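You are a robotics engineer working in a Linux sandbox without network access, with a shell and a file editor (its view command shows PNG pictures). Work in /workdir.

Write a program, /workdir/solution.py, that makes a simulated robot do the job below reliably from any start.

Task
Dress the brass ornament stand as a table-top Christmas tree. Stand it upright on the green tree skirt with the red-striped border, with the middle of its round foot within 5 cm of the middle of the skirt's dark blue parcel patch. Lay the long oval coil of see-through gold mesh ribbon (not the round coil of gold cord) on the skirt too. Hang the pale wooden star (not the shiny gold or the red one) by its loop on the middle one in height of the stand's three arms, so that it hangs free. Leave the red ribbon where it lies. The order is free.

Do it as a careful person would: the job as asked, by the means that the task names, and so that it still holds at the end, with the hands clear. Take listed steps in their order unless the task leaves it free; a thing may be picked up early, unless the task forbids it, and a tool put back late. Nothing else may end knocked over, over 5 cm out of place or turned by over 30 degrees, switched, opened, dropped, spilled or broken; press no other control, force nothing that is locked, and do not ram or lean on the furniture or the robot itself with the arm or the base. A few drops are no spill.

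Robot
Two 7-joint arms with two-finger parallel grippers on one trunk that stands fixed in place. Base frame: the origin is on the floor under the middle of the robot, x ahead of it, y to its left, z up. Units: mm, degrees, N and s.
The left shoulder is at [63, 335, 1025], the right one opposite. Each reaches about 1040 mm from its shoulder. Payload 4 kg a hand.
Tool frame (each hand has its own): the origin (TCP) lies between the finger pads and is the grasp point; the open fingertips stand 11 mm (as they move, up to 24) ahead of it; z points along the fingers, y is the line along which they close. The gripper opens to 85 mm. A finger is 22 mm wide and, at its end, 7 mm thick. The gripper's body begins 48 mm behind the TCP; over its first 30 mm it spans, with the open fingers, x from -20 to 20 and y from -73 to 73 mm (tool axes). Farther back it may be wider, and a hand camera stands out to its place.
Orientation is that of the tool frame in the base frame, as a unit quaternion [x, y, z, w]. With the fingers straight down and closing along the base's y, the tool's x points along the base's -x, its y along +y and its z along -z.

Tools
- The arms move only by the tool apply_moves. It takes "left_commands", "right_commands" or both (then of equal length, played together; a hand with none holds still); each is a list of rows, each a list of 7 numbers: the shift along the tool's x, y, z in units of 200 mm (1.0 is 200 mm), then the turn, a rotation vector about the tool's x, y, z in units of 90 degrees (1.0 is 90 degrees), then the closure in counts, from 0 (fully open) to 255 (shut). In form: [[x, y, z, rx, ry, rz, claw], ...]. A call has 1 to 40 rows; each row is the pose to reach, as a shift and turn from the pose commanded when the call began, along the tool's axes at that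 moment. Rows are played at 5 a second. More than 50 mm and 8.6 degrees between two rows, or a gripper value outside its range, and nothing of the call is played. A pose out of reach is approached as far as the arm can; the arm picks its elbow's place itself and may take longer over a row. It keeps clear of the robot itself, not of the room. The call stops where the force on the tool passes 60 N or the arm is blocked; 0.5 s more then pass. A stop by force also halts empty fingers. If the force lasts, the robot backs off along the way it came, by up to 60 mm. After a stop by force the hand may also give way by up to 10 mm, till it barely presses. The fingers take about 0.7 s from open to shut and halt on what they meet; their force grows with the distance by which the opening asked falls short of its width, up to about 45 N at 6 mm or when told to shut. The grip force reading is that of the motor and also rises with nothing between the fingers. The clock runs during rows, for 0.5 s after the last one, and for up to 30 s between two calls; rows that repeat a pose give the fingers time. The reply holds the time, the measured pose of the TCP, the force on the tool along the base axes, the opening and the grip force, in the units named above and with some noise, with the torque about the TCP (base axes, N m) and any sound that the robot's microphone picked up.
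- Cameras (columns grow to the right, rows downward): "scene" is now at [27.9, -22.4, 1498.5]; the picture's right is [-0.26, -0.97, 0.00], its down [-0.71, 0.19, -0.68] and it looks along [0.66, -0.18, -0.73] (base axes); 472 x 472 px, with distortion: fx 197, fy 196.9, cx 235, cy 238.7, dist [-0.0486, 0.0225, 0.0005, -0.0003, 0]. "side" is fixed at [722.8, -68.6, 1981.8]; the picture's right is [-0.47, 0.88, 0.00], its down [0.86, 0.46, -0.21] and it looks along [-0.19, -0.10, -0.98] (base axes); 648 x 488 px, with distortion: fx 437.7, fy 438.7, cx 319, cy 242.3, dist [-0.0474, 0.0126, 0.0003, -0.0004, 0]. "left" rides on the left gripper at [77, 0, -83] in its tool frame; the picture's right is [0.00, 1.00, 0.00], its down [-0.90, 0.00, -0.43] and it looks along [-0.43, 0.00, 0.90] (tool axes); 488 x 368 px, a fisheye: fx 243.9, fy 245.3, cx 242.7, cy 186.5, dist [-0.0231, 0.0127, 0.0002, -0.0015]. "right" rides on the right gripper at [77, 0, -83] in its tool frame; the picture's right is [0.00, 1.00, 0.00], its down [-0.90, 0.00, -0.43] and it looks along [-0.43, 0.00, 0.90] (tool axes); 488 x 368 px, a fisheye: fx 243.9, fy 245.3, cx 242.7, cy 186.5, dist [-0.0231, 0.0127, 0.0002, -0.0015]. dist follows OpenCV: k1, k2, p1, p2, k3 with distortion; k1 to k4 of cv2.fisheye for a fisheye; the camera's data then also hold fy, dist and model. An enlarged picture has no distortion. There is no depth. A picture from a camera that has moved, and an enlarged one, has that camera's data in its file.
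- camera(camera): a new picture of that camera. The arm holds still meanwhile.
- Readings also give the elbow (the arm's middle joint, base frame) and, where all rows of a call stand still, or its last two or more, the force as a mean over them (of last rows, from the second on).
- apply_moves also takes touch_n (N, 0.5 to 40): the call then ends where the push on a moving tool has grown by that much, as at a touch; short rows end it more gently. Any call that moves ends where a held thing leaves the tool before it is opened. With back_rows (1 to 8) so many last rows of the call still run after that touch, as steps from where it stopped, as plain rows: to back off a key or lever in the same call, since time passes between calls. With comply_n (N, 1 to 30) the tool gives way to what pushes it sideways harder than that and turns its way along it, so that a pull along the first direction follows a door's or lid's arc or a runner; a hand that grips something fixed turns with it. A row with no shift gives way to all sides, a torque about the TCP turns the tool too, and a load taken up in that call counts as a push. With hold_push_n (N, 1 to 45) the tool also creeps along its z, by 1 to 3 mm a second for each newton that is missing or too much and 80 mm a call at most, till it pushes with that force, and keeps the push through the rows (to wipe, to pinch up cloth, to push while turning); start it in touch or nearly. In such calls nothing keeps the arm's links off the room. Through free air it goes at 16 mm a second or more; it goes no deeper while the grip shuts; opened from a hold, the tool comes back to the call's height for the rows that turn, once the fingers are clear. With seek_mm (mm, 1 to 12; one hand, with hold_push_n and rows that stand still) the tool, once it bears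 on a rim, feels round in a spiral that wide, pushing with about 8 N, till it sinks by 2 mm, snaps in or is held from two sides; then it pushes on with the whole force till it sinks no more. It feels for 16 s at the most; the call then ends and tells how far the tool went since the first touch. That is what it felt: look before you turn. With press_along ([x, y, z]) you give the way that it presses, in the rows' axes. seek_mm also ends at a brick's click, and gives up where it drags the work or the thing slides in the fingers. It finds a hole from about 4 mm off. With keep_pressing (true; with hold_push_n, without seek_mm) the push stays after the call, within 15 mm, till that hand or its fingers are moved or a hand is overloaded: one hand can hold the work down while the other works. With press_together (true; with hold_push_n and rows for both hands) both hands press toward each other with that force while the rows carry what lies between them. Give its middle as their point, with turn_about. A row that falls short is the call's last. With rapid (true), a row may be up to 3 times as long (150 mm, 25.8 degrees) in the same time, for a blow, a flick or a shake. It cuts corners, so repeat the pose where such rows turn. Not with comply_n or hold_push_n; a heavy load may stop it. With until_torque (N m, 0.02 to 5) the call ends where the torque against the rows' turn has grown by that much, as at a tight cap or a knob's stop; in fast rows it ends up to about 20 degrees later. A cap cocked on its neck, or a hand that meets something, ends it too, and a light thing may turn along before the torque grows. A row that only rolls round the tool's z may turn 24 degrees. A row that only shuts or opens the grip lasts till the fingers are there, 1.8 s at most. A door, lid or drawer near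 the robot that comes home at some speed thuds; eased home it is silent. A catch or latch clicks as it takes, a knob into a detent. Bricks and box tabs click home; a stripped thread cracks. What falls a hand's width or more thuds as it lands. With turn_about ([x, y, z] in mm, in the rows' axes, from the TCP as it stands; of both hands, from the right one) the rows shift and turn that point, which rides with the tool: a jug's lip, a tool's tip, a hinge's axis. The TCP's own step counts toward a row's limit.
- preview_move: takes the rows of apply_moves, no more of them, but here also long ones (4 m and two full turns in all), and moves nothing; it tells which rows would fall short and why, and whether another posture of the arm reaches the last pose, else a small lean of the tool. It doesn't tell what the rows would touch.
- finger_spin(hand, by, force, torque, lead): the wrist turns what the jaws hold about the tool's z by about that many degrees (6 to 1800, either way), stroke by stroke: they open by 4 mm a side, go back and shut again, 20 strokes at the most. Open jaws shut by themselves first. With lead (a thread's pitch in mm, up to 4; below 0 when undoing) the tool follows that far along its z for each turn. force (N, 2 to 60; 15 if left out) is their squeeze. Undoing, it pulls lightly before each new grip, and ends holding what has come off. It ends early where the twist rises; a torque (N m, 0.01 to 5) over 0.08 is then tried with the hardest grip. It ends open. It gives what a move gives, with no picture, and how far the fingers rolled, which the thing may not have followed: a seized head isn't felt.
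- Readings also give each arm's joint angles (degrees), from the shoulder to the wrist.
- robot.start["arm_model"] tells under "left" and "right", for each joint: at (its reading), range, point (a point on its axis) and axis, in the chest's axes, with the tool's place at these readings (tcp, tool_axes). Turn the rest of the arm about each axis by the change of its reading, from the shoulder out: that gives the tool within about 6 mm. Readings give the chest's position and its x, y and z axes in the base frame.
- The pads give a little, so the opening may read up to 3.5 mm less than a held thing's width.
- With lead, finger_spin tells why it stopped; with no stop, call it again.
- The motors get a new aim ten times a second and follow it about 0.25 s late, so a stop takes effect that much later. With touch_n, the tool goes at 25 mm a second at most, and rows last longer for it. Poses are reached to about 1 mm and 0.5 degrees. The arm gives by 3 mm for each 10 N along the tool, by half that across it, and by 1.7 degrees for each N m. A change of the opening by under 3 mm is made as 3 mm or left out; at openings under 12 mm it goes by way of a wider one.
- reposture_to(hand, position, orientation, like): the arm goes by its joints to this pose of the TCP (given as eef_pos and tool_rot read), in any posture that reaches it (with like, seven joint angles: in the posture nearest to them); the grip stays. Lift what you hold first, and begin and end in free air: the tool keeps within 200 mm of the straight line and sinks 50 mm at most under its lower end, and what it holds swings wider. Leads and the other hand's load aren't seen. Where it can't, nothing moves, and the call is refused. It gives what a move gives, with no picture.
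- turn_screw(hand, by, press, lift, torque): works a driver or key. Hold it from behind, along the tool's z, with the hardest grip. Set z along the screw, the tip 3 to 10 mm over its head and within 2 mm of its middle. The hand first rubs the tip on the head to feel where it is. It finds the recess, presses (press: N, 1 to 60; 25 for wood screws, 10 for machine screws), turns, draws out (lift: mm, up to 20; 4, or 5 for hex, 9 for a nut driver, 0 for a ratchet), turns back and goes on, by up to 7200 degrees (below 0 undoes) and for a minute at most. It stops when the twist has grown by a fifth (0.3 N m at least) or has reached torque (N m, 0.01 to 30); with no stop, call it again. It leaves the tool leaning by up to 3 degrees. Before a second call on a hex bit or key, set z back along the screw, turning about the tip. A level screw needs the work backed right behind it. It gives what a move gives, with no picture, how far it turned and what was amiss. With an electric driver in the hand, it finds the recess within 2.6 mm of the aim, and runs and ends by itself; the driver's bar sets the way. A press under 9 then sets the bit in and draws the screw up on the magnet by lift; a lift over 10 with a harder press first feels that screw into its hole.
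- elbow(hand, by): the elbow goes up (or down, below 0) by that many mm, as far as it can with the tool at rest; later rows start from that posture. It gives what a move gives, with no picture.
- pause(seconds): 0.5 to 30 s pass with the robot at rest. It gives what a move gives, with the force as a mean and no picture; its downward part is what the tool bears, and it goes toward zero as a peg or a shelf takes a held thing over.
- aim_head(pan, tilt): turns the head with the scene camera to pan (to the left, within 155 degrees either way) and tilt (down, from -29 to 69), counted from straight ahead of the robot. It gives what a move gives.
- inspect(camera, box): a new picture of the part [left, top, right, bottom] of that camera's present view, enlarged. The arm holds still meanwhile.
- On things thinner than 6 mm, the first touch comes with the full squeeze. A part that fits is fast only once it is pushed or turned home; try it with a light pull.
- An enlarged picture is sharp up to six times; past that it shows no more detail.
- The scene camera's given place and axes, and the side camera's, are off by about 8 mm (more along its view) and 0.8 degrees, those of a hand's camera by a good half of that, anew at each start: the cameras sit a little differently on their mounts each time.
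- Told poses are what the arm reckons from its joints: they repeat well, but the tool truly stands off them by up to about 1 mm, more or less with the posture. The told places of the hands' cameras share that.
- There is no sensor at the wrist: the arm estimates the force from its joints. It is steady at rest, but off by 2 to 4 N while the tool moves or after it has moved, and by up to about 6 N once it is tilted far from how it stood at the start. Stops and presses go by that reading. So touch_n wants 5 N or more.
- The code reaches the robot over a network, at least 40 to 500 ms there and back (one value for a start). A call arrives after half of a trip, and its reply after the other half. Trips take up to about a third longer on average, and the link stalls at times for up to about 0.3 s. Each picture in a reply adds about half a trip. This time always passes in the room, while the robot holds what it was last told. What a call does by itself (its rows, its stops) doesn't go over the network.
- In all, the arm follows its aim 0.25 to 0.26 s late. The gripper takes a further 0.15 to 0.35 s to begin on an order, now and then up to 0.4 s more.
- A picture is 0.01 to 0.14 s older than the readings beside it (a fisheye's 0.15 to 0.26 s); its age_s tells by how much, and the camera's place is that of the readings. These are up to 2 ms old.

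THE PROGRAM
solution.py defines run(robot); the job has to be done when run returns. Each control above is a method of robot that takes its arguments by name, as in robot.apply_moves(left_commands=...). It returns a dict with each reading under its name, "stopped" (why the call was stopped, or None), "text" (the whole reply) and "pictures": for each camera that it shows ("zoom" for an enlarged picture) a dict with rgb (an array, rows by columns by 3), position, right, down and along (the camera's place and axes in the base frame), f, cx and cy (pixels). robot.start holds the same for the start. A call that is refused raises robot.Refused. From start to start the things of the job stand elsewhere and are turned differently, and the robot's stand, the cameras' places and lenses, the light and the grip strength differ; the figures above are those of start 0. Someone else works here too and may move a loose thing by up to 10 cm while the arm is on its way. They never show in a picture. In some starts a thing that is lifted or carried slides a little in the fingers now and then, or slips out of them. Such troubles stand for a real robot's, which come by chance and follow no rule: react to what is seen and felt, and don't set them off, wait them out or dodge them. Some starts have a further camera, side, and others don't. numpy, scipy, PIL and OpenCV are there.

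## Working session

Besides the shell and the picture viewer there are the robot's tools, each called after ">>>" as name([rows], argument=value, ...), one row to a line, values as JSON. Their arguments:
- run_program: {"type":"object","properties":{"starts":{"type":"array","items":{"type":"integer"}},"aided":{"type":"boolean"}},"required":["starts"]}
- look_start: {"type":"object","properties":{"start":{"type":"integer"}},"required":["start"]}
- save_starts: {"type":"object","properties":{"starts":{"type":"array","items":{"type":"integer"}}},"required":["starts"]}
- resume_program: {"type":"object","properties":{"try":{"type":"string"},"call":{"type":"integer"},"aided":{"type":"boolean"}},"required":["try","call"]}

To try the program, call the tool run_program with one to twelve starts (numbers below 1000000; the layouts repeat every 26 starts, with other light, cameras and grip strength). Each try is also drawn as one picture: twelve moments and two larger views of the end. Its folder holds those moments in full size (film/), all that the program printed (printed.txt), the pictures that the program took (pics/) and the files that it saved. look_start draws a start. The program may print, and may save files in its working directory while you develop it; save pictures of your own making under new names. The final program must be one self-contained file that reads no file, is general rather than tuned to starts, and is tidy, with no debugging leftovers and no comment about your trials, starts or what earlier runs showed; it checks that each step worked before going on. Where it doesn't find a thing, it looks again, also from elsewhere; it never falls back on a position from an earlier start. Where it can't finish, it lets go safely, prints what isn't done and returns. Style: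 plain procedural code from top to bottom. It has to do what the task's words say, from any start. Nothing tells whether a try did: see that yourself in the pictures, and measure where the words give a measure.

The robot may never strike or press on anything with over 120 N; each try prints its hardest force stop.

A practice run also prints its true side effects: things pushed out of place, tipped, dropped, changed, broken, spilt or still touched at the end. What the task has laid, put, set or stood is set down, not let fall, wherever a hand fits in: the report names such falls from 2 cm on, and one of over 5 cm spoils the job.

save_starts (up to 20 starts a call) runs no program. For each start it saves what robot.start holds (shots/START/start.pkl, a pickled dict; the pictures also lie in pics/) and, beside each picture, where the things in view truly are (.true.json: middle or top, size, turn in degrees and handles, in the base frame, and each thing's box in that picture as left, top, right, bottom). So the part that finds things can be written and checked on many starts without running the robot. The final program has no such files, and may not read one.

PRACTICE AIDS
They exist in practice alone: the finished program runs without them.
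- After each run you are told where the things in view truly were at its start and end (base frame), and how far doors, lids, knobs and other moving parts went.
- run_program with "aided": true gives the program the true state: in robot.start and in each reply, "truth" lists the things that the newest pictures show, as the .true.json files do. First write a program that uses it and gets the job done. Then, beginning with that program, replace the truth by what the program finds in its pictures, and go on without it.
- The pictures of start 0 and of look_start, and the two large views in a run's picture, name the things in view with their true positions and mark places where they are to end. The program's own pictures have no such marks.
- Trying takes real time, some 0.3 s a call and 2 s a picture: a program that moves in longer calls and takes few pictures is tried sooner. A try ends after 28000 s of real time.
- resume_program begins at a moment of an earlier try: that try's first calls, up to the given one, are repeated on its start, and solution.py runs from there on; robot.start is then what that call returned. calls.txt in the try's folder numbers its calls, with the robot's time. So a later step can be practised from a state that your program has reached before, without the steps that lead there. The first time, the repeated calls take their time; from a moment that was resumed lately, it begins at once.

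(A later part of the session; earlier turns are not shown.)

```bash
cd /workdir && cat sol/p3_job.py
```

```text
# ---------------------------------------------------------------- looking round

# For each thing: its finder, the height of its middle, the radius to enlarge, and the camera's distance and dips.
SIGHTS = {"stand": (find_stand, 170, 270, 480, (30, 40, 50)), "coil": (find_coil, 30, 0, 450, (35, 45)),
          "star": (find_star, 0, 130, 260, (60, 75, 90))}


def snap(robot, hand, around=None, radius=0.0):
    """A hand's picture, and with it an enlarged one of the ball round a point if that gains detail."""
    pictures = [develop(keep(robot.camera(camera=hand))["pictures"][hand], hand)]
    if radius:
        whole = pictures[0]
        half = whole["f"] * np.arctan2(radius, np.linalg.norm(around - whole["position"]))
        box = np.clip(project(whole, around) + [[-half], [half]], 0, np.array(whole["rgb"].shape[1::-1]) - 1).astype(int)
        if half < 150 and min(box[1] - box[0]) > 1.2 * half:
            pictures.append(develop(keep(robot.inspect(camera=hand, box=box.ravel().tolist()))["pictures"]["zoom"], hand))
    return pictures


def viewpoints(target, bearings, dips, distance):
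    """Tool poses from which the hand's camera sees a point from a distance, clear of the fingers."""
    bearings, dips = grid(bearings, dips).T
    rots = aim(bearings, dips)
    return target - distance * aim(bearings, dips + 14)[:, :, 2] - rots @ CAMERA_AT, rots


def tool_bearing(hand):
    return bearing_of(tool_pose(hand)[1][:, 1]) + 90


def park(robot, hand):
    """Take a hand out of the way; from there the left one's camera sees the patch and the table beyond it."""
    if hand == "right":
        return go_to(robot, hand, shoulder(hand) + [250, -250, 180], aim(-25.0, 70.0))
    return go_to(robot, hand, *viewpoints(world["patch"] + 170 * UP, (-70, -62, -55), (8, 15), 600))


def survey_from(robot, hand, inward):
    """A picture of the table from high up, so far from the hand's shoulder toward the other."""
    place = shoulder(hand) + [330, -inward * np.sign(shoulder(hand)[1]), 215]
    go_to(robot, hand, np.tile(place, (3, 1)), aim(np.zeros(3), np.array([50.0, 55, 60])))
    return snap(robot, hand)


def survey(robot):
    """Raise the hands and find the table, the skirt and, where they show, the other things."""
    world["table"], pictures = shoulder("left")[2] + 130, []   # until the table is seen, the hands keep high
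    for hand in ("right", "left"):
        shift_by(robot, hand, max(shoulder(hand)[2] + 200 - tool_pose(hand)[0][2], 1) * UP)
    for spread in (0, 60, -60):
        for hand, inward in (("right", -80), ("left", -30), ("left", 170), ("right", 120)):
            pictures += survey_from(robot, hand, inward + spread)
        if find_skirt(pictures):
            world.update({name: sight[0](pictures) for name, sight in SIGHTS.items()})
            return True
    return False


def apart(a, b):
    """How far two poses differ, in mm and degrees; a half turn does not count, as the coil looks the same after one."""
    return np.inf if a is None or b is None else np.linalg.norm(a[:2] - b[:2]) + abs(wrap(2 * (a[3] - b[3]))) / 2


def note(name, found):
    """Keep a thing's pose if it was found; gives how far that is from its last pose."""
    last, world[name] = world[name], world[name] if found is None else found
    return apart(last, found)


def glance(robot, hand, name):
    """Look for a thing round its last place from where the hand is; gives how far off that place it is."""
    finder, middle, radius, _, _ = SIGHTS[name]
    return note(name, finder(snap(robot, hand, world[name][:3] + middle * UP, radius), world[name]))


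def locate(robot, hand, name):
    """Look at a thing from near by; if it is not there, look from another side and then over the whole table."""
    finder, middle, _, distance, dips = SIGHTS[name]
    tried = []
    for inward in (None, None, 150, None, -50, 330, None):
        if inward is not None:
            note(name, finder(survey_from(robot, hand, inward)))
        if world[name] is None:
            continue
        target = world[name][:3] + middle * UP
        bearings = bearing_of(target - shoulder(hand)) + np.arange(-90, 91, 15)
        if name == "coil":   # the mesh shows well only from across its length
            bearings = bearings[np.abs(wrap(2 * (bearings - world["coil"][3]))) > 100]
        others = [b for b in bearings if all(abs(wrap(b - t)) > 25 for t in tried[-2:])]
        go_to(robot, hand, *viewpoints(target, others or bearings, dips, distance))
        tried.append(tool_bearing(hand))
        off = glance(robot, hand, name)
        if off < 40 or off < np.inf and glance(robot, hand, name) < 15:
            return True
    return False


# ---------------------------------------------------------------- the stand

POLE_GRIP, POLE_DIP, POLE_LIFT = 85.0, 22.0, 38.0     # where the hand takes the pole, its dip, and how far it lifts
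HANG_DIP, HANG_START, HANG_REACH = 5.0, 150.0, 70.0   # the hand's dip, and the loop's first and last distance from the pole
ARM_BEARINGS = np.arange(245.0, 276, 5)               # with the middle arm to the right, no arm is in the ribbon's way


def hang_pose(stand, reach, loop=HELD_LOOP):
    """The tool pose that puts the held loop round the middle arm's line, so far from the pole."""
    rot = aim(stand[..., 3] + 180, HANG_DIP, -HELD_TURN)
    centre = stand[..., :3] + (MIDDLE_ARM + ARM_TIP[1] / 2) * UP + reach * heading(stand[..., 3])
    return centre - rot @ loop, rot


def hang_postures(stands):
    """Postures from which the star can be hung on these stands: which stand, and with what ease."""
    q, index = postures("right", *hang_pose(stands, HANG_START))
    route = [(hang_pose(stands[index], r)[0], stands[index, 3] + 180) for r in (HANG_START, HANG_REACH, HANG_START + 30)]
    return q, index, rehearse("right", q, route, HANG_DIP, -HELD_TURN)


def coil_gap(places):
    """The room between the coil and the stand's foot, were the foot at these places."""
    if world["coil"] is None:
        return np.full(np.shape(places)[:-1], 999.0)
    return coil_distance(world["coil"], places) - FOOT_RADIUS


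def stand_spot():
    """Where the foot is to go: just beyond the patch's middle, to leave room for the coil, and clear of the coil."""
    spots = world["patch"] + np.vstack([r * heading(np.arange(0.0, 360, 15)) for r in range(0, 25, 3)])
    best = world["patch"] + 15 * unit(world["patch"] * [1, 1, 0])
    return spots[np.argmax(np.minimum(coil_gap(spots), 15) - 0.5 * np.linalg.norm(spots - best, axis=1))]


def stand_is_placed():
    stand = world["stand"]
    return stand is not None and np.linalg.norm(stand[:2] - world["patch"][:2]) < 32 and np.linalg.norm(stand[4:]) < 3.5


def stand_is_turned():
    return np.abs(wrap(world["stand"][3] - ARM_BEARINGS)).min() < 3 and hang_postures(world["stand"][None])[2].max(initial=0) > 12


def stand_route(foot, spot, takes, leaves):
    """The tool's places and bearings, for rows of bearings."""
    grip = POLE_GRIP * UP + 0 * heading(takes)
    return [(foot + grip - 150 * aim(takes, 10.0)[..., 2], takes), (foot + grip, takes), (foot + grip + POLE_LIFT * UP, takes),
            (np.r_[spot[:2], foot[2] + POLE_LIFT] + grip, leaves), (spot + grip, leaves),
            (spot + grip - 150 * aim(leaves, 10.0)[..., 2], leaves)]


def plan_stand(spot):
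    """Choose the bearings along which the hand takes and leaves the stand, and the arm's first posture."""
    stand = world["stand"]
    _, index, ease = hang_postures(with_bearings(spot[None], ARM_BEARINGS))
    ease = np.array([ease[index == k].max(initial=0) for k in range(len(ARM_BEARINGS))])
    wanted = ARM_BEARINGS[ease >= min(25, ease.max())].mean()
    takes = bearing_of(stand[:3] - shoulder("right")) + np.arange(-70.0, 71, 10)
    takes = takes[np.abs(wrap(takes + 180 - stand[3] - STAND_ARMS[0][0])) > 55]   # not under the lowest arm
    q, index = postures("right", stand_route(stand[:3], spot, takes, takes)[0][0], aim(takes, POLE_DIP), each=10)
    leaves = bearing_of(spot - shoulder("right")) + np.arange(-60.0, 61, 10)
    free = clearance("right", q) > 8 if len(q) else np.zeros(0, bool)
    if not free.any():
        return None
    q, takes, leaves = np.repeat(q[free], 13, axis=0), np.repeat(takes[index[free]], 13), np.tile(leaves, free.sum())
    leaves += (wanted - stand[3] - leaves + takes + 5) % 10 - 5
    ease, miss = rehearse("right", q, stand_route(stand[:3], spot, takes, leaves), POLE_DIP), np.abs(wrap(stand[3] + leaves - takes - wanted))
    merit = (np.minimum(ease, 22) - 0.35 * miss - 20 * (miss > 11) - 100 * (ease < 6)
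             - 0.02 * np.abs(leaves - takes) - 0.02 * np.abs(q - joints("right")).sum(1))
    best = np.argmax(merit)
    return (takes[best], leaves[best], q[best]) if ease[best] >= 6 else None


def holds_pole():
    return 9 < now["right_opening"] < 20


def take_pole(robot, bearing):
    """Close in on the pole in two steps, looking before each, and grip it."""
    for back, allowed, speed, touch in ((70, 30, 80, None), (0, 15, 35, 8)):
        if note("stand", find_post(snap(robot, "right"), world["stand"])) > allowed:
            return False
        lean = axes_of(widened([world["stand"]], 6)[0] * [0, 0, 0, 0, 1, 1])
        place = world["stand"][:3] + lean @ (POLE_GRIP * UP - back * aim(bearing, 10.0)[:, 2])
        if not move(robot, "right", place, lean @ aim(bearing, POLE_DIP), speed, touch):
            return False
    set_grip(robot, "right", SHUT)
    return holds_pole()


def sight_sag(robot, turn, default):
    """How much lower than at a fresh grip the held stand hangs, to the left hand's camera."""
    expected = np.r_[tool_pose("right")[0] - POLE_GRIP * UP, tool_bearing("right") + turn]
    found = find_held_stand(snap(robot, "left", expected[:3] + 150 * UP, 240), expected)
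    return default if found is None else expected[2] - found[2]


def guide_stand(robot, lift, over, turn):
    """Lift the stand and carry it in short legs. Where the pole has slid, rise by as much before going on; gives the slide."""
    start, end = np.r_[lift], np.r_[over]
    legs = int(max(np.linalg.norm(end[:3] - start[:3]) / 35, abs(end[3] - start[3]) / 25)) + 1
    zero, slide = sight_sag(robot, turn, 0.0), 0.0
    for stop in np.linspace(start, end, legs + 1):
        for _ in range(2 * TRIES):
            if not (move(robot, "right", stop[:3] + slide * UP, aim(stop[3], POLE_DIP), speed=70) and holds_pole()):
                return slide
            last, slide = slide, max(sight_sag(robot, turn, zero + slide) - zero, 0)
            if slide < last + 6:
                break
    return slide


def carry_stand(robot):
    """Take the stand by its pole and stand it on the patch; the hand ends open and drawn back."""
    spot = stand_spot()
    plan = plan_stand(spot)
    if plan is None or not travel(robot, "right", plan[2]):
        return
    take, leave, _ = plan
    if take_pole(robot, take):
        turn = world["stand"][3] - take
        slide = guide_stand(robot, *stand_route(world["stand"][:3], spot, take, leave)[2:4], turn)
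        if holds_pole():
            shift_by(robot, "right", -(POLE_LIFT + 25) * UP, speed=15, touch=7)
        world["stand"] = np.r_[tool_pose("right")[0][:2], spot[2], tool_bearing("right") + turn]
        set_grip(robot, "right", OPEN)
        if slide > 15:
            move(robot, "right", world["stand"][:3] + POLE_GRIP * UP, speed=40, touch=7)
    set_grip(robot, "right", OPEN)
    back = 150 - np.linalg.norm((world["stand"][:3] - tool_pose("right")[0])[:2])
    shift_by(robot, "right", -max(back, 1) * aim(tool_bearing("right"), 10.0)[:, 2], speed=90)


def place_stand(robot, dressed=False):
    for attempt in range(TRIES + 1):
        if not locate(robot, "right", "stand"):
            return False
        if stand_is_placed() and (dressed or stand_is_turned()) or attempt == TRIES:
            return stand_is_placed()
        carry_stand(robot)


# ---------------------------------------------------------------- the star

# The ways to take the star between a point and the opposite side, as the hand's turn and dip; the first suits hanging.
GRASPS = [(turn, dip) for dip in (90.0, 65.0, 45.0) for turn in (HELD_TURN, -18.0, 54.0, -54.0, 126.0, -126.0, 162.0, -162.0)]


def grasp_pose(star, grasp, back):
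    """The tool pose so far back from where the open fingertips reach the star's underside."""
    (turn, dip), axes = grasp, axes_of(star)
    rot = aim(turn, dip)
    middle = (STAR_POINT - STAR_POINT * np.cos(np.pi / 5)) / 2 * np.cos(np.radians(5 * turn - 90)) * heading(turn - 90)
    return star[:3] + axes @ (middle + (11 * rot[2, 0] - FINGERTIP * rot[2, 2]) * UP - back * rot[:, 2]), axes @ rot


def choose_grasp(failed):
    """The grasp with room for the hand that has failed least, the plainest first."""
    q, index = postures("right", *zip(*(grasp_pose(world["star"], grasp, 30) for grasp in GRASPS)), each=12)
    if not len(q):
        return GRASPS[0]
    failures = np.array([sum(1 + (other == grasp) for other in failed if (other[0] - grasp[0]) % 180 == 0) for grasp in GRASPS])
    room = np.minimum(clearance("right", q), 4) + np.minimum(slack("right", q), 15)
    return GRASPS[index[np.argmax(room - 0.3 * index - 3 * (index > 0) - 6 * failures[index])]]


def pick_star(robot, failed):
    """Take the lying star and lift it; gives the grasp if it is held. Grasps that do not take are added to failed."""
    grasp = choose_grasp(failed)
    if not go_to(robot, "right", *grasp_pose(world["star"], grasp, 120)):
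        failed.append(grasp)
        return None
    ready = all(glance(robot, "right", "star") < allowed and move(robot, "right", *grasp_pose(world["star"], grasp, back), 80, touch)
                for back, allowed, touch in ((45, 40, None), (25, 12, 7)))
    failed.append(grasp)
    ground, rot = grasp_pose(world["star"], grasp, 0)
    if ready:
        move(robot, "right", ground + 15 * rot[:, 2], speed=12, touch=6)
    if ready and (ground - tool_pose("right")[0]) @ rot[:, 2] < 6:
        shift_by(robot, "right", -4.5 * rot[:, 2], speed=30)   # the fingertips come forward as they close
        set_grip(robot, "right", SHUT)
        if holds_star():
            failed.clear()
    else:
        grasp = None
    move(robot, "right", ground - 100 * rot[:, 2], speed=70)
    return grasp if holds_star() else None


def put_star_down(robot, grasp, place):
    """Lay the held star flat at a free place on the table."""
    poses = [grasp_pose(np.r_[place + 80 * UP, bearing, 0, 0], grasp, 0) for bearing in range(0, 360, 30)]
    go_to(robot, "right", *map(np.array, zip(*poses)), carrying=True)
    height = tool_pose("right")[0][2]
    if holds_star():
        shift_by(robot, "right", (world["table"] - height) * UP, speed=25, touch=6)
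    set_grip(robot, "right", OPEN)
    world["star"] = np.r_[tool_pose("right")[0][:2], world["table"], tool_bearing("right") - grasp[0], 0, 0]
    move(robot, "right", np.r_[tool_pose("right")[0][:2], height + 1], speed=80)


def sight_loop(robot, near):
    """Pictures through the held star's loop, and the loop's middle in the tool frame."""
    tcp, rot = tool_pose("right")
    pictures = snap(robot, "right", tcp + rot @ (HELD_LOOP + [-15, -5, 0]), 60)
    return pictures, find_held_loop(pictures, near) if holds_star() else None


def thread_loop(robot, wary):
    """From in front of the middle arm, pass the loop over it; gives the loop's height above the arm if it is on."""
    pictures, loop = sight_loop(robot, HELD_LOOP)
    if loop is None or note("stand", find_arms(pictures, world["stand"])) == np.inf and wary:
        return None
    stand = world["stand"]
    for reach, touch in ((ARM_TIP[0] + 18, None), (HANG_REACH, 6)):
        glide(robot, "right", [hang_pose(stand, max(reach, ARM_TIP[0] + 14), loop), hang_pose(stand, reach, loop)], 40, touch)
        _, loop = sight_loop(robot, loop)
        if loop is None:
            return None
    tcp, rot = tool_pose("right")
    offset = tcp + rot @ loop - stand[:3] - MIDDLE_ARM * UP
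    out, across = offset @ heading(stand[3]), offset @ heading(stand[3] + 90)
    return offset[2] if np.hypot(across, offset[2]) < LOOP_ROOM + 2 and out < ARM_LENGTH - 10 else None


def thread_star(robot, wary):
    """Bring the held star's loop onto the middle arm, lower it, let go and draw back; tells whether it was let go there."""
    q, _, ease = hang_postures(world["stand"][None])
    if not travel(robot, "right", q, np.where(ease > 5, comfort("right", q) + 0.5 * np.minimum(ease, 20), -np.inf), True):
        return False
    for _ in range(3):
        start, height = tool_pose("right")[0], thread_loop(robot, wary)
        out = heading(world["stand"][3])
        if height is not None:
            shift_by(robot, "right", -max(height + LOOP_ROOM - 2, 0.5) * UP, speed=20)
            set_grip(robot, "right", OPEN)
            shift_by(robot, "right", (HANG_START + 30 - HANG_REACH) * out, speed=60)
            return True
        if not holds_star():
            break
        shift_by(robot, "right", ((start - tool_pose("right")[0]) @ out + 3) * out, speed=30, touch=7)
    return False


def star_hangs(robot):
    """Look for the star under the middle arm, from where the hand is and then from either side."""
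    stand = world["stand"]
    middle = stand[:3] + (MIDDLE_ARM - LOOP_AT) * UP + HANG_REACH * heading(stand[3])
    for side in (0, 1, -1):
        if side:
            go_to(robot, "right", *viewpoints(middle, stand[3] + 180 + side * np.array([10, 25, 40]), (5, 20), 300))
        if find_hung_star(snap(robot, "right", middle, 110), stand) is not None:
            return True
    return False


def hang_star(robot):
    failed, home, wary = [], None, True
    for _ in range(3 * TRIES):
        if not locate(robot, "right", "star"):
            return star_hangs(robot)
        home = world["star"][:3] if home is None else home
        grasp = pick_star(robot, failed)
        if grasp is None:
            set_grip(robot, "right", OPEN)
            continue
        let_go = grasp == GRASPS[0] and thread_star(robot, wary)
        place, expected = tool_pose("right")[0], world["stand"]
        if holds_star():
            put_star_down(robot, grasp, home)
            if grasp == GRASPS[0] and place_stand(robot):
                wary = apart(expected, world["stand"]) > 20
            continue
        if not let_go:
            set_grip(robot, "right", OPEN)
        out = np.linalg.norm(place[:2] - expected[:2])
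        if out < HANG_START:
            shift_by(robot, "right", (HANG_START + 30 - out) * heading(expected[3]), speed=60)
        if out < HANG_START + 50 and star_hangs(robot):
            return True
        world["star"] = np.r_[place[:2], world["table"], 0, 0, 0]
    return False


# ---------------------------------------------------------------- the ribbon

# Places on the coil's walls that take in all its turns, from its middle; the first keeps its loose ends in best.
PINCHES = np.array([[100.0, -42, 40], [100, 46, 40], [40, -42, 40], [40, 46, 40], [-20, 46, 40]])


def coil_margin(coil):
    """How far the coil stays inside the skirt's outline."""
    return depth_in("skirt", np.array(coil_axis(coil))).min() - COIL_OUTER


def tree_place():
    return world["stand"][:3] if stand_is_placed() else world["patch"]


def ribbon_is_laid():
    return coil_margin(world["coil"]) > -20 and coil_gap(tree_place()) > -20


def coil_bed(bearing):
    """Where a coil with this bearing lies best on the skirt, with the stand on its right."""
    beside = np.r_[tree_place()[:2], world["patch"][2]] + (FOOT_RADIUS + COIL_OUTER + 16) * heading(bearing + 90)
    return max((np.r_[beside + t * heading(bearing), bearing] for t in range(-150, 150, 5)), key=coil_margin)


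def ribbon_route(coil, bed, pinch):
    """The tool's places and bearings round the stand. The lifted coil droops, so it is drawn upright as it comes down."""
    pivot, (take, leave) = tree_place(), (pose[:3] + turned(pinch, pose[3]) for pose in (coil, bed))
    first, last = turned(take + 160 * UP - pivot, -coil[3]), turned(leave + 130 * UP - pivot, -bed[3])
    swing = [(pivot + turned(offset, bearing), bearing)
             for offset, bearing in zip(np.linspace(first, last, 5), np.linspace(coil[3], bed[3], 5))]
    return [(take + 90 * UP, coil[3]), (take, coil[3]), *swing,
            (leave + turned([0, -0.7 * pinch[1], 80], bed[3]), bed[3]), (leave, bed[3]), (leave + 90 * UP, bed[3])]


def plan_ribbon():
    """Choose a bed for the coil before the stand; gives the pinch, the tool's route, its dip and the arm's posture."""
    coil, beds = world["coil"], [coil_bed(bearing) for bearing in np.arange(105.0, 126, 5)]
    coil[3] += 180 * ((tree_place() - coil[:3]) @ heading(coil[3] + 90) > 0)   # so that the stand is on its right
    coil[3] = 115 + wrap(coil[3] - 115)
    for pinch in PINCHES:
        plans = []
        for dip in np.arange(55.0, 81, 5):
            routes = [ribbon_route(coil, bed, pinch) for bed in beds]
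            q, _ = postures("left", routes[0][0][0], aim(coil[3], dip))
            for bed, route in zip(beds, routes):
                ease = rehearse("left", q, route, dip, near_stand=False)
                merit = np.minimum(ease, 25) - 0.03 * np.abs(q - joints("left")).sum(1) - 0.05 * np.abs(q[:, 2])
                merit += 0.7 * min(coil_margin(bed), 22) - 0.5 * abs(bed[3] - 115) - 0.2 * abs(dip - 70)
                plans += [(merit[k], pinch, route, dip, q[k]) for k in np.flatnonzero(ease > 6)]
        if plans:
            return max(plans, key=lambda plan: plan[0])[1:]
    return None


def holds_ribbon():
    return now["left_opening"] > 1


def carry_ribbon(robot, wary):
    """Pinch the coil's wall and lay the coil on its bed; the hand ends open and above the table."""
    plan = plan_ribbon()
    if plan is None or not travel(robot, "left", plan[3]):
        return
    pinch, route, dip, _ = plan
    if wary and not coil_is_under(snap(robot, "left"), world["coil"], np.sign(pinch[1])):
        return
    _, take, lift, *swing, low, leave, away = [(p, aim(b, dip)) for p, b in route]
    if move(robot, "left", *take, speed=60, touch=12):
        set_grip(robot, "left", SHUT)
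        for poses, speed in (([lift], 60), (swing, 110), ([low, leave], 55)):
            if not (holds_ribbon() and glide(robot, "left", poses, speed)):
                break
        place, bearing = tool_pose("left")[0], tool_bearing("left")
        if holds_ribbon() and place[2] > leave[0][2] + 8:
            move(robot, "left", np.r_[place[:2], leave[0][2]], speed=40, touch=8)
        world["coil"] = np.r_[(place - turned(pinch, bearing))[:2], world["patch"][2], bearing]
        set_grip(robot, "left", 80)
    move(robot, "left", np.r_[tool_pose("left")[0][:2], away[0][2]], speed=80)
    set_grip(robot, "left", OPEN)


def lay_ribbon(robot):
    for attempt in range(TRIES + 1):
        expected = world["coil"]
        if not locate(robot, "left", "coil"):
            return False
        if ribbon_is_laid() or attempt == TRIES:
            return ribbon_is_laid()
        carry_ribbon(robot, wary=attempt == 0 or apart(expected, world["coil"]) > 30)


# ---------------------------------------------------------------- the job

def run(robot):
    now.clear()
    world.clear()
    keep(robot.start)
    learn_arms(robot.start)
    now["left grip"] = now["right grip"] = OPEN
    if not survey(robot):
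        print("Nothing is done: the skirt's parcel patch was not found.")
        return
    park(robot, "left")
    hung = False
    for last in (False, True):   # the second round checks that all still holds, and mends what does not
        stood = place_stand(robot, hung)
        hung = stood and (hung and star_hangs(robot) or hang_star(robot))
        park(robot, "right")
        laid = (hung or last) and lay_ribbon(robot)
        park(robot, "left")
    for done, step in ((stood, "the stand is not on the patch"), (laid, "the mesh ribbon is not on the skirt"),
                       (hung, "the wooden star does not hang on the middle arm")):
        if not done:
            print("Not done:", step)
```

```bash
cd /workdir && cat dev/hooks.py dev/hooks2.py dev/build.sh dev/rep.py; ls runs | tail -15; sed -n 85,100p runs/030_start121/trace.txt | cut -c1-420
```

```text
# ======================= development hooks =======================
import traceback as _tb, pickle as _pickle, time as _time
np.set_printoptions(precision=1, suppress=True, linewidth=200)
_LOG = []
_OUT = open('trace.txt', 'w'); _print = print
def print(*a, **k):
    _print(*a, file=_OUT, flush=True)
    if not str(a[0]).startswith('  '): _print(*a)

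_TRUE = {}
class _Spy:
    def __init__(self, robot):
        self._r = robot; self.Refused = robot.Refused; self.start = robot.start; self.n = 0
        self._truth(robot.start)
    def _truth(self, r):
        for t in r.get('truth', []) or []:
            old = _TRUE.get(t['name'])
            if old and 'centre' in t and t['name'] in ('brass ornament stand', 'wooden star ornament', 'gold wired mesh ribbon', 'tree skirt') and np.linalg.norm(np.array(old['centre']) - t['centre']) > 3:
                print('      ## TRUE', self.n, t['name'], old['centre'], '->', t['centre'], t.get('yaw'), t.get('tilt'))
            _TRUE[t['name']] = t
    def __getattr__(self, name):
        f = getattr(self._r, name)
        def call(**kw):
            try:
                r = f(**kw)
            except self._r.Refused as e:
                print('   REFUSED', name, e); raise
            self.n += 1
            self._truth(r)
            hand = kw.get('hand') or ('left' if 'left_commands' in kw else 'right' if 'right_commands' in kw else None)
            if hand and name != 'preview_move':
                extra = [l for l in r['text'].split('\n') if l.split(':')[0] not in r and 'allow a turn' not in l]
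                print('   #%d t%.0f %s %s p%s q%s F%s o%.1f/%.0f %s %s' % (self.n, r['t'], name[:6], hand[0], np.round(r[hand + '_eef_pos']).astype(int).tolist(), np.round(r[hand + '_joint angles']).astype(int).tolist(), r[hand + '_contact_force'], r[hand + '_opening'], r[hand + '_grip_force'], r['stopped'] or '', ' | '.join(extra)[:200]))
            if r.get('pictures'):
                pic = dict(list(r['pictures'].values())[0])
                pic['rgb'] = cv2.imencode('.png', pic['rgb'])[1]
                _LOG.append(dict(n=self.n, tag=[f.name for f in _tb.extract_stack()[3:-1] if f.name not in ('run','_run_code','_run_module_code','run_path','<module>')], kw=kw, pic=pic, truth={k: v for k, v in _TRUE.items()}, seen=[t['name'] for t in r.get('truth', []) or []],
                                 now={k: v for k, v in now.items() if k.startswith(('left_', 'right_'))}, world={k: (np.copy(v) if v is not None else None) for k, v in world.items()}))
            return r
        return call
_run = run
def run(robot):
    t0 = _time.process_time()
    try:
        _run(_Spy(robot))
    finally:
        _pickle.dump(_LOG, open('log.pkl', 'wb'))
        print('cpu %.0f s' % (_time.process_time() - t0))

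# ---- wrap finders and steps for the trace
def _true(name):
    try:
        if name == 'stand':
            st = _TRUE['brass ornament stand']
            return np.array([*(np.array(st['centre']) + 17.5 * heading(st['yaw']))[:2], st['foot_top_z'][0], wrap(st['yaw'] + 115)])
        if name == 'star':
            t = _TRUE['wooden star ornament']; b = wrap(t['yaw'] + 90)
            return np.r_[np.array(t['centre']) * [1, 1, 0] + t['foot_top_z'][0] * UP - 23 * heading(b), b]
        t = _TRUE['gold wired mesh ribbon']; c = np.array(t['corners'])[:, :2]
        v = np.linalg.svd(c - c.mean(0))[2][0]
        return np.r_[t['centre'][:2], t['foot_top_z'][0], bearing_of(v * np.sign(v[0]))]
    except KeyError:
        return None
_accepted = accepted
def accepted(poses, scores, least):
    f = _tb.extract_stack()[-2].name
    name = {'find_coil': 'coil', 'find_star': 'star', 'find_post': 'stand', 'find_stand': 'stand', 'find_arms': 'stand', 'find_held_stand': 'stand'}.get(f)
    t = _true(name) if name else None
    e = ''
    if t is not None:
        e = poses[0][:4] - t; e[3] = wrap(e[3])
    print('    @', f, poses[0], '%.2f' % scores[0], 'ok' if scores[0] >= least else 'REJECTED', 'err', e)
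    return _accepted(poses, scores, least)
def _wrap_step(name):
    f = globals()[name]
    def g(*a, **k):
        print('  >', name, *[x for x in a[1:] if isinstance(x, (str, bool, tuple, list))], k or '')
        r = f(*a, **k)
        print('  <', name, r, 't%.0f' % now['t'])
        return r
    globals()[name] = g
for _n in ('survey', 'locate', 'carry_ribbon', 'lay_ribbon', 'carry_stand', 'place_stand', 'pick_star', 'put_star_down', 'thread_loop', 'thread_star', 'star_hangs', 'hang_star'):
    _wrap_step(_n)
_scores_of = scores_of
def scores_of(pictures, evidence, poses, blur=0.0):
    s = _scores_of(pictures, evidence, poses, blur)
    if _tb.extract_stack()[-2].name == 'coil_is_under': print('    @ coil check %.2f' % s[0])
    return s
_survey = survey
def survey(robot):
    r = _survey(robot)
    if r: print('  table %.1f patch' % world['table'], world['patch'], 'true', np.array(_TRUE['tree skirt']['centre'][:2]) + [-34, 84] if 'tree skirt' in _TRUE else '')
    return r

_sight_sag = sight_sag
def sight_sag(robot, turn, default):
    s = _sight_sag(robot, turn, default); t = _true('stand')
    print('    @@ sag %.1f true %s' % (s, '' if t is None else '%.1f' % (tool_pose('right')[0][2] - POLE_GRIP - t[2])))
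    return s
cd /workdir
if [ "$1" = final ]; then cat sol/p1_move.py sol/p2_see.py sol/p3_job.py > solution.py; else cat sol/p1_move.py sol/p2_see.py sol/p3_job.py dev/hooks.py dev/hooks2.py > solution.py; fi
python3 -m py_compile solution.py && wc -l solution.py
import sys,re,numpy as np
for f in sys.argv[1:]:
    L=open(f+'/trace.txt').read().split('\n')
    cnt=lambda s: sum(s in l for l in L)
    low={}
    for l in L:
        m=re.match(r'\s+@ (\w+) \[.*?\] ([\d.-]+) ok',l)
        if m: low.setdefault(m[1][5:],[]).append(float(m[2]))
    print('==',f[5:],'rib',cnt('> carry_ribbon'),'stand',cnt('> carry_stand'),'pick',cnt('> pick_star'),'thread',cnt('> thread_loop'),'put',cnt('> put_star'),'rej',cnt('REJECTED'),
          ' '.join('%s %.2f'%(k,min(v[1:] if k in('star','stand','coil') and len(v)>1 else v)) for k,v in low.items()),*[l.strip()[7:] for l in L if 'coil check' in l][:1],*[l for l in L if 'ot done' in l or 'Nothing' in l])
    op={'l':85,'r':85}
    for i,l in enumerate(L):
        m=re.match(r'\s+#(\d+) t(\d+) (\S+) (\w) p(\[.*?\]) q(\[.*?\]) F(\[.*?\]) o([\d.]+)/(\d+) (.*)',l)
        if m:
            h=m[4]; o=float(m[8])
            if m[10].strip() and 'as much as was asked' not in m[10]: print('    STOP',m[1],m[3],m[5],m[7],m[10][:130])
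            elif op[h]<80 and o<80 and abs(o-op[h])>1.5 and not 57<o<60: print('    OPENING',m[1],'t',m[2],m[3],h,m[5],op[h],'->',o)
            op[h]=o
        elif 'REJECTED' in l: print('  ',l.strip()[:140])
026_start58
027_start88
029_start96
030_start116
030_start117
030_start118
030_start119
030_start120
030_start121
030_start123
030_start124
030_start125
030_start126
030_start128
030_start129
    @ find_held_stand [751.4  56.3 806.7 300.8] 0.49 ok err [0.9 0.9 8.7 3.8]
    @@ sag -4.0 true 4.7
      ## TRUE 70 brass ornament stand [768.0, 56.0, 991.0] -> [772.0, 90.0, 991.0] 178.0 0
   #70 t108 apply_ r p[754, 89, 887] q[42, 59, -3, 80, -62, -43, 41] F[-1.8, -1.2, -10.3] o11.5/40  
    @ find_held_stand [754.8  89.  805.5 293.2] 0.57 ok err [ 1.3 -1.6  7.5  0.2]
    @@ sag -3.4 true 4.1
      ## TRUE 73 brass ornament stand [771.0, 90.0, 991.0] -> [772.0, 123.0, 993.0] 173.0 0
   #73 t110 apply_ r p[755, 124, 889] q[46, 63, -4, 69, -76, -47, 52] F[-1.7, -1.3, -10.8] o11.5/40  
    @ find_held_stand [755.9 124.4 807.4 287.9] 0.54 ok err [ 1.3  0.3  7.4 -0.1]
    @@ sag -3.7 true 3.7
      ## TRUE 76 brass ornament stand [772.0, 122.0, 992.0] -> [774.0, 154.0, 963.0] 168.0 1
   #76 t112 apply_ r p[756, 155, 865] q[48, 71, -6, 55, -86, -52, 63] F[-2.9, -1.9, -9.7] o11.1/40  
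   #77 t116 apply_ r p[759, 159, 864] q[48, 71, -6, 54, -85, -52, 62] F[-2.3, -1.2, -5.8] o11.1/40 stopped in row 18 (right hand): the force on the tool changed by as much as was asked; the commanded pose now lies on the row's line, as far along as the tool got 
   #78 t119 apply_ r p[759, 159, 863] q[49, 72, -6, 54, -85, -52, 61] F[-2.0, -0.2, -3.0] o85.1/0  
   #79 t121 apply_ r p[759, 159, 863] q[49, 72, -6, 54, -85, -52, 61] F[-2.1, -0.3, -2.9] o85.1/0  
   #80 t124 apply_ r p[612, 170, 889] q[59, 61, -7, 76, -85, -63, 48] F[-1.4, -0.1, -2.5] o85.1/0  
```

```bash
cd /workdir && cat dev/see.py dev/v15.py dev/hov.py; cat runs/030_start121/printed.txt | cut -c1-260 | head -120
```

```text
import sys; sys.path.insert(0,'/workdir/dev')
exec(open('/workdir/sol/p1_move.py').read()); exec(open('/workdir/sol/p2_see.py').read())
from logs import *
import glob, pickle, time
np.set_printoptions(precision=1, suppress=True, linewidth=220)
_src=open('/workdir/dev/core.py').read()
exec(_src[_src.index('def true_stand'):])
_st=pickle.load(open('/workdir/shots/0/start.pkl','rb'))
def begin():
    now.clear(); world.clear(); learn_arms(_st)
def dev(e):
    now.update(e['now']); p=dict(e['pic']); return develop(p,e['cam'])
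def err(a,b):
    if a is None: return None
    d=np.array(a); d[:4]-=b; d[3]=wrap(d[3]); return d
def f2(s): return ' '.join('%.2f'%v for v in np.ravel(s))

LAST=[0]
def accepted(poses,scores,least):
    LAST[0]=scores[0]; return poses[0]
exec(open('/workdir/dev/see.py').read())
def ev(picture,poses,blur,side):
    wall=np.r_[grid(np.arange(20,151,15),[side*45],[20,40]), [150,0,30]+42*heading(np.arange(-60.,61,15))]
    hole=np.r_[grid(np.arange(20,151,15),[-side*10],[0]),grid(np.arange(20,151,15),[side*72],[63]), [150,0,63]+75*heading(np.arange(-60.,61,15))]
    a,b=project(picture,placed(wall,poses)),project(picture,placed(hole,poses))
    return sample(picture,'gold',a,blur)-sample(picture,'gold',b,blur),a
for run in sorted(glob.glob('runs/025_*'))+['runs/027_start88']:
    L=read(run); begin(); e=[e for e in L if 'carry_ribbon' in e['tag']][0]
    world.update(e['world']); P=[dev(e)]; c=world['coil']; side=1 if '027' in run else -1
    ys=np.arange(-100,101,12.5)
    print(run[5:],f2(scores_of(P,lambda p,q,b:ev(p,q,b,side),c+np.c_[0*ys,ys,0*ys,0*ys],3)),'|',f2(scores_of(P,lambda p,q,b:ev(p,q,b,side),c+np.c_[ys,0*ys,0*ys,0*ys][::4],3)))
    print('     old   ',f2(scores_of(P,coil_evidence,c+np.c_[0*ys,ys,0*ys,0*ys],5)))
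import sys; sys.path.insert(0,'/workdir/dev')
from logs import *
ims=[]
for f in sys.argv[1:]:
    L=read(f); ims+=[e['pic']['rgb'] for e in L if 'carry_ribbon' in e['tag']][:1]
montage(ims,2,'hov',W=640)
cpu 64 s
```

```bash
cd /workdir && sed -n 100,215p runs/030_start121/trace.txt | cut -c1-330 | grep -v '^  [<>] locate'
```

```text
   #80 t124 apply_ r p[612, 170, 889] q[59, 61, -7, 76, -85, -63, 48] F[-1.4, -0.1, -2.5] o85.1/0  
  < carry_stand None t124
   #81 t128 repost r p[591, 261, 1086] q[40, 36, -16, 83, -70, -11, 60] F[-2.0, 1.6, -0.9] o85.1/0  
   #82 t132 repost r p[361, 202, 1250] q[19, 11, -27, 91, -60, 39, 78] F[-2.1, 2.2, 0.6] o85.1/0  
   #83 t134 repost r p[627, -122, 1166] q[-7, 22, -4, 86, -64, 63, 96] F[-2.0, 0.7, 0.1] o85.1/0  
    @ find_stand [762.  163.5 773.  281.9] 0.66 ok err [ 2.1  2.9  3.  -1.1]
  > carry_stand 
   #86 t140 repost r p[724, 21, 884] q[16, 63, 19, 73, -101, 71, 129] F[-4.0, 0.6, 0.9] o85.1/0  
    @ find_post [759.6 157.8 775.8 281.9] 0.79 ok err [-0.3 -2.8  5.8 -1.1]
   #88 t142 apply_ r p[742, 90, 872] q[21, 67, 17, 65, -102, 64, 124] F[-2.5, 0.5, 0.7] o85.1/0  
    @ find_post [759.9 159.5 775.7 281.9] 0.65 ok err [-0.  -1.1  5.7 -1.1]
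   #90 t147 apply_ r p[759, 160, 862] q[25, 73, 18, 53, -102, 59, 116] F[-3.7, -0.3, -0.1] o85.1/0  
   #91 t149 apply_ r p[760, 159, 861] q[25, 73, 18, 53, -102, 59, 116] F[-3.9, -0.2, 0.0] o11.5/40  
    @ find_held_stand [760.1 159.7 777.3 283.4] 0.66 ok err [ 1.2 -0.9  7.3  0.4]
    @@ sag -1.1 true 6.2
   #94 t152 apply_ r p[755, 158, 863] q[25, 72, 17, 53, -100, 59, 114] F[-2.6, 1.4, -5.5] o11.5/40 stopped in row 5 (right hand): the arm was blocked; the commanded pose is now the measured one 
   #95 t155 apply_ r p[755, 157, 862] q[25, 72, 16, 53, -101, 59, 115] F[-4.6, 0.1, 1.5] o11.5/39 stopped in row 10 (right hand): the force on the tool changed by as much as was asked; the commanded pose now lies on the row's line, as far along as the tool got 
   #96 t157 apply_ r p[755, 158, 861] q[25, 72, 17, 53, -100, 59, 114] F[-3.2, 0.8, 0.7] o84.7/0  
   #97 t158 apply_ r p[755, 158, 861] q[25, 72, 17, 53, -100, 59, 114] F[-3.2, 0.9, 0.8] o84.7/0  
   #98 t162 apply_ r p[716, 17, 886] q[16, 62, 17, 75, -98, 70, 128] F[-2.8, 0.1, 1.3] o84.7/0  
  < carry_stand None t162
   #99 t166 repost r p[622, -125, 1165] q[-7, 21, -3, 87, -64, 63, 96] F[-1.8, 1.9, 0.0] o84.7/0  
    @ find_stand [756.3 159.9 775.1 281.6] 0.63 ok err [ 0.4  1.2  6.1 -1.4]
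  > carry_stand 
   #102 t171 repost r p[718, 16, 886] q[16, 62, 19, 75, -100, 71, 130] F[-3.1, 0.9, 0.6] o84.7/0  
    @ find_post [753.9 154.9 777.  281.6] 0.75 ok err [-1.9 -3.8  8.  -1.4]
   #104 t174 apply_ r p[737, 89, 874] q[21, 66, 17, 66, -102, 64, 125] F[-3.7, 0.5, 0.8] o84.7/0  
    @ find_post [754.4 158.6 774.7 281.6] 0.51 ok err [-1.5 -0.   5.7 -1.4]
   #106 t179 apply_ r p[754, 158, 860] q[25, 72, 17, 54, -103, 59, 118] F[-2.9, 0.1, 0.5] o84.7/0  
   #107 t181 apply_ r p[754, 158, 860] q[25, 72, 17, 54, -103, 59, 118] F[-2.8, 0.0, 0.6] o11.5/40  
    @ find_held_stand [754.6 158.3 779.7 287.2] 0.70 ok err [ 0.7 -0.3  9.7  4.2]
    @@ sag -4.5 true 5.2
   #110 t184 apply_ r p[750, 158, 862] q[25, 71, 17, 55, -100, 58, 115] F[-2.7, 1.4, -6.4] o11.5/40 stopped in row 5 (right hand): the arm was blocked; the commanded pose is now the measured one 
   #111 t186 apply_ r p[751, 157, 860] q[25, 71, 16, 55, -101, 58, 116] F[-3.9, -0.2, 0.8] o11.5/39 stopped in row 10 (right hand): the force on the tool changed by as much as was asked; the commanded pose now lies on the row's line, as far along as the tool got 
      ## TRUE 112 brass ornament stand [769.0, 154.0, 963.0] -> [765.0, 151.0, 962.0] 168.0 0
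   #112 t189 apply_ r p[750, 156, 860] q[25, 71, 16, 55, -100, 58, 115] F[-1.6, 1.0, 0.2] o85.1/0  
   #113 t190 apply_ r p[750, 156, 860] q[25, 71, 16, 55, -100, 58, 115] F[-1.5, 1.0, 0.2] o85.1/0  
   #114 t194 apply_ r p[712, 16, 884] q[16, 61, 17, 76, -98, 69, 128] F[-2.9, 1.9, 0.0] o85.1/0  
  < carry_stand None t194
   #115 t198 repost r p[620, -127, 1165] q[-7, 21, -2, 87, -64, 64, 97] F[-3.0, 2.1, -0.6] o85.1/0  
    @ find_stand [750.5 158.2 772.8 282.4] 0.61 ok err [ 2.6  3.6  2.8 -0.6]
  > carry_stand 
   #118 t203 repost r p[713, 16, 883] q[16, 62, 19, 76, -101, 72, 131] F[-3.3, 0.7, 1.6] o85.1/0  
    @ find_post [748.2 151.  776.6 282.4] 0.78 ok err [ 0.3 -3.6  6.6 -0.6]
   #120 t205 apply_ r p[731, 84, 874] q[21, 66, 17, 68, -102, 65, 126] F[-2.3, 0.8, 0.9] o85.1/0  
    @ find_post [749.4 153.5 775.4 282.4] 0.67 ok err [ 1.5 -1.1  5.4 -0.6]
   #122 t210 apply_ r p[748, 154, 860] q[25, 71, 17, 56, -103, 60, 118] F[-3.5, 0.1, 0.8] o85.1/0  
   #123 t212 apply_ r p[748, 154, 861] q[25, 71, 17, 56, -103, 60, 118] F[-4.0, 0.7, 1.0] o11.5/40  
    @ find_held_stand [749.3 154.5 778.7 287.2] 0.67 ok err [ 0.4 -0.2  8.7  4.2]
    @@ sag -3.0 true 5.7
   #126 t215 apply_ r p[746, 152, 863] q[25, 70, 16, 57, -101, 59, 117] F[-3.0, 1.2, -5.1] o11.5/40 stopped in row 5 (right hand): the arm was blocked; the commanded pose is now the measured one 
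   #127 t218 apply_ r p[746, 151, 861] q[25, 70, 16, 57, -101, 59, 118] F[-5.6, 0.5, 1.5] o11.5/40 stopped in row 10 (right hand): the force on the tool changed by as much as was asked; the commanded pose now lies on the row's line, as far along as the tool got 
      ## TRUE 128 brass ornament stand [764.0, 149.0, 963.0] -> [761.0, 147.0, 962.0] 168.0 0
   #128 t220 apply_ r p[745, 150, 861] q[25, 70, 16, 57, -101, 59, 117] F[-4.0, 1.9, 1.0] o85.1/0  
   #129 t221 apply_ r p[745, 150, 861] q[25, 70, 16, 57, -101, 59, 117] F[-4.0, 1.9, 0.9] o85.1/0  
   #130 t224 apply_ r p[707, 9, 886] q[15, 60, 17, 77, -98, 70, 130] F[-2.6, 0.9, 0.7] o85.1/0  
  < carry_stand None t224
   #131 t228 repost r p[614, -132, 1165] q[-7, 20, -2, 88, -64, 64, 97] F[-3.5, 1.0, -0.2] o85.1/0  
    @ find_stand [746.5 154.  773.1 282.1] 0.63 ok err [ 2.6  3.4  3.1 -0.9]
  > carry_stand 
   #134 t233 repost r p[709, 11, 884] q[16, 61, 19, 78, -101, 72, 132] F[-3.0, 0.8, 1.7] o85.1/0  
    @ find_post [743.9 147.5 776.6 282.1] 0.80 ok err [-0.  -3.1  6.6 -0.9]
   #136 t236 apply_ r p[726, 81, 874] q[21, 65, 17, 70, -103, 65, 127] F[-2.4, 0.2, 1.0] o85.1/0  
    @ find_post [745.2 149.6 775.4 282.1] 0.63 ok err [ 1.3 -1.   5.4 -0.9]
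   #138 t240 apply_ r p[746, 150, 862] q[25, 71, 17, 58, -104, 60, 120] F[-3.4, 0.1, 0.1] o85.1/0  
   #139 t242 apply_ r p[745, 150, 861] q[25, 71, 17, 58, -104, 60, 120] F[-4.8, 0.1, -0.1] o11.5/40  
    @ find_held_stand [745.9 150.3 779.  285.8] 0.63 ok err [ 1.  -0.3  9.   2.8]
    @@ sag -3.0 true 6.0
      ## TRUE 142 brass ornament stand [762.0, 147.0, 962.0] -> [760.0, 146.0, 965.0] 168.0 2
   #142 t245 apply_ r p[740, 148, 863] q[25, 69, 17, 59, -101, 60, 117] F[-2.6, 0.4, -6.4] o11.5/40 stopped in row 5 (right hand): the arm was blocked; the commanded pose is now the measured one 
   #143 t247 apply_ r p[740, 147, 862] q[25, 70, 17, 59, -102, 60, 118] F[-3.9, 0.9, -1.3] o11.5/40 stopped in row 8 (right hand): the force on the tool changed by as much as was asked; the commanded pose now lies on the row's line, as far along as the tool got 
      ## TRUE 144 brass ornament stand [759.0, 145.0, 963.0] -> [756.0, 142.0, 962.0] 168.0 0
   #144 t250 apply_ r p[740, 147, 863] q[25, 69, 16, 59, -102, 59, 118] F[-3.2, 0.7, 1.1] o85.1/0  
   #145 t251 apply_ r p[740, 147, 863] q[25, 69, 16, 59, -102, 59, 118] F[-3.2, 0.7, 1.1] o85.1/0  
   #146 t255 apply_ r p[703, 6, 888] q[15, 60, 18, 78, -98, 71, 130] F[-2.5, 1.1, 0.3] o85.1/0  
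  < carry_stand None t255
   #147 t259 repost r p[609, -136, 1165] q[-7, 20, -1, 89, -64, 65, 98] F[-2.0, 0.3, 0.5] o85.1/0  
    @ find_stand [741.2 149.1 773.2 281.5] 0.68 ok err [ 2.3  3.4  3.2 -1.5]
  < place_stand True t259
  > hang_star 
   #150 t263 repost r p[510, -172, 895] q[-2, 37, -6, 93, -30, 61, 120] F[-0.4, 0.4, 1.7] o85.1/0  
    @ find_star [479.6 -79.6 762.7 270.    0.    0. ] 1.14 ok err [-0.4  0.4  2.7  0. ]
    @ find_star [479.8 -79.8 763.5 270.    0.    0. ] 1.20 ok err [-0.2  0.2  3.5  0. ]
  > pick_star [] 
   #155 t270 repost r p[450, -155, 923] q[3, 31, -6, 96, -24, 66, 68] F[0.0, 0.2, 1.4] o85.1/0  
   #156 t273 repost r p[392, -152, 950] q[8, 24, -6, 100, -18, 70, 15] F[0.3, -0.7, 1.5] o85.1/0  
   #157 t277 repost r p[435, -126, 916] q[20, 28, -2, 96, -10, 63, -43] F[-0.8, -2.7, 0.4] o85.1/0  
   #158 t281 repost r p[476, -80, 893] q[32, 32, 2, 92, -1, 56, -102] F[-0.3, -0.2, 0.9] o85.1/0  
    @ find_star [479.7 -82.2 760.8 270.2   0.    0. ] 1.13 ok err [-0.3 -2.2  0.8  0.2]
   #161 t285 apply_ r p[475, -84, 816] q[32, 39, 2, 97, -2, 44, -101] F[0.5, -0.9, 0.9] o85.1/0  
    @ find_star [480.1 -82.  759.9 269.8   0.    0. ] 1.04 ok err [ 0.1 -2.  -0.1 -0.2]
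   #163 t287 apply_ r p[476, -83, 796] q[32, 41, 2, 98, -2, 41, -101] F[0.3, -1.6, 0.9] o85.1/0  
   #164 t291 apply_ r p[476, -83, 770] q[32, 44, 2, 98, -2, 38, -101] F[-0.3, -0.6, 1.5] o85.1/0 stopped in row 18 (right hand): the force on the tool changed by as much as was asked; the commanded pose now lies on the row's line, as far along as the tool got 
   #165 t292 apply_ r p[476, -83, 775] q[32, 43, 2, 98, -2, 38, -101] F[-1.0, 0.6, -1.0] o85.1/0  
   #166 t294 apply_ r p[476, -82, 775] q[32, 43, 2, 98, -2, 39, -101] F[-1.3, 0.3, 1.8] o75.8/40  
      ## TRUE 167 wooden star ornament [480.0, -103.0, 764.0] -> [480.0, -104.0, 858.0] 180.0 90
   #167 t297 apply_ r p[476, -83, 870] q[32, 34, 3, 94, -2, 52, -101] F[-0.8, -1.3, -0.5] o75.8/40  
  < pick_star (18.0, 90.0) t297
  > thread_star True 
  < thread_star False t297
  > put_star_down (18.0, 90.0) 
      ## TRUE 168 wooden star ornament [480.0, -104.0, 858.0] -> [518.0, -88.0, 953.0] -129.0 87
   #168 t301 repost r p[497, -79, 962] q[28, 26, -3, 90, 2, 57, -52] F[-0.5, -0.8, -0.2] o75.8/40  
      ## TRUE 169 wooden star ornament [518.0, -88.0, 953.0] -> [500.0, -91.0, 843.0] -120.0 90
```

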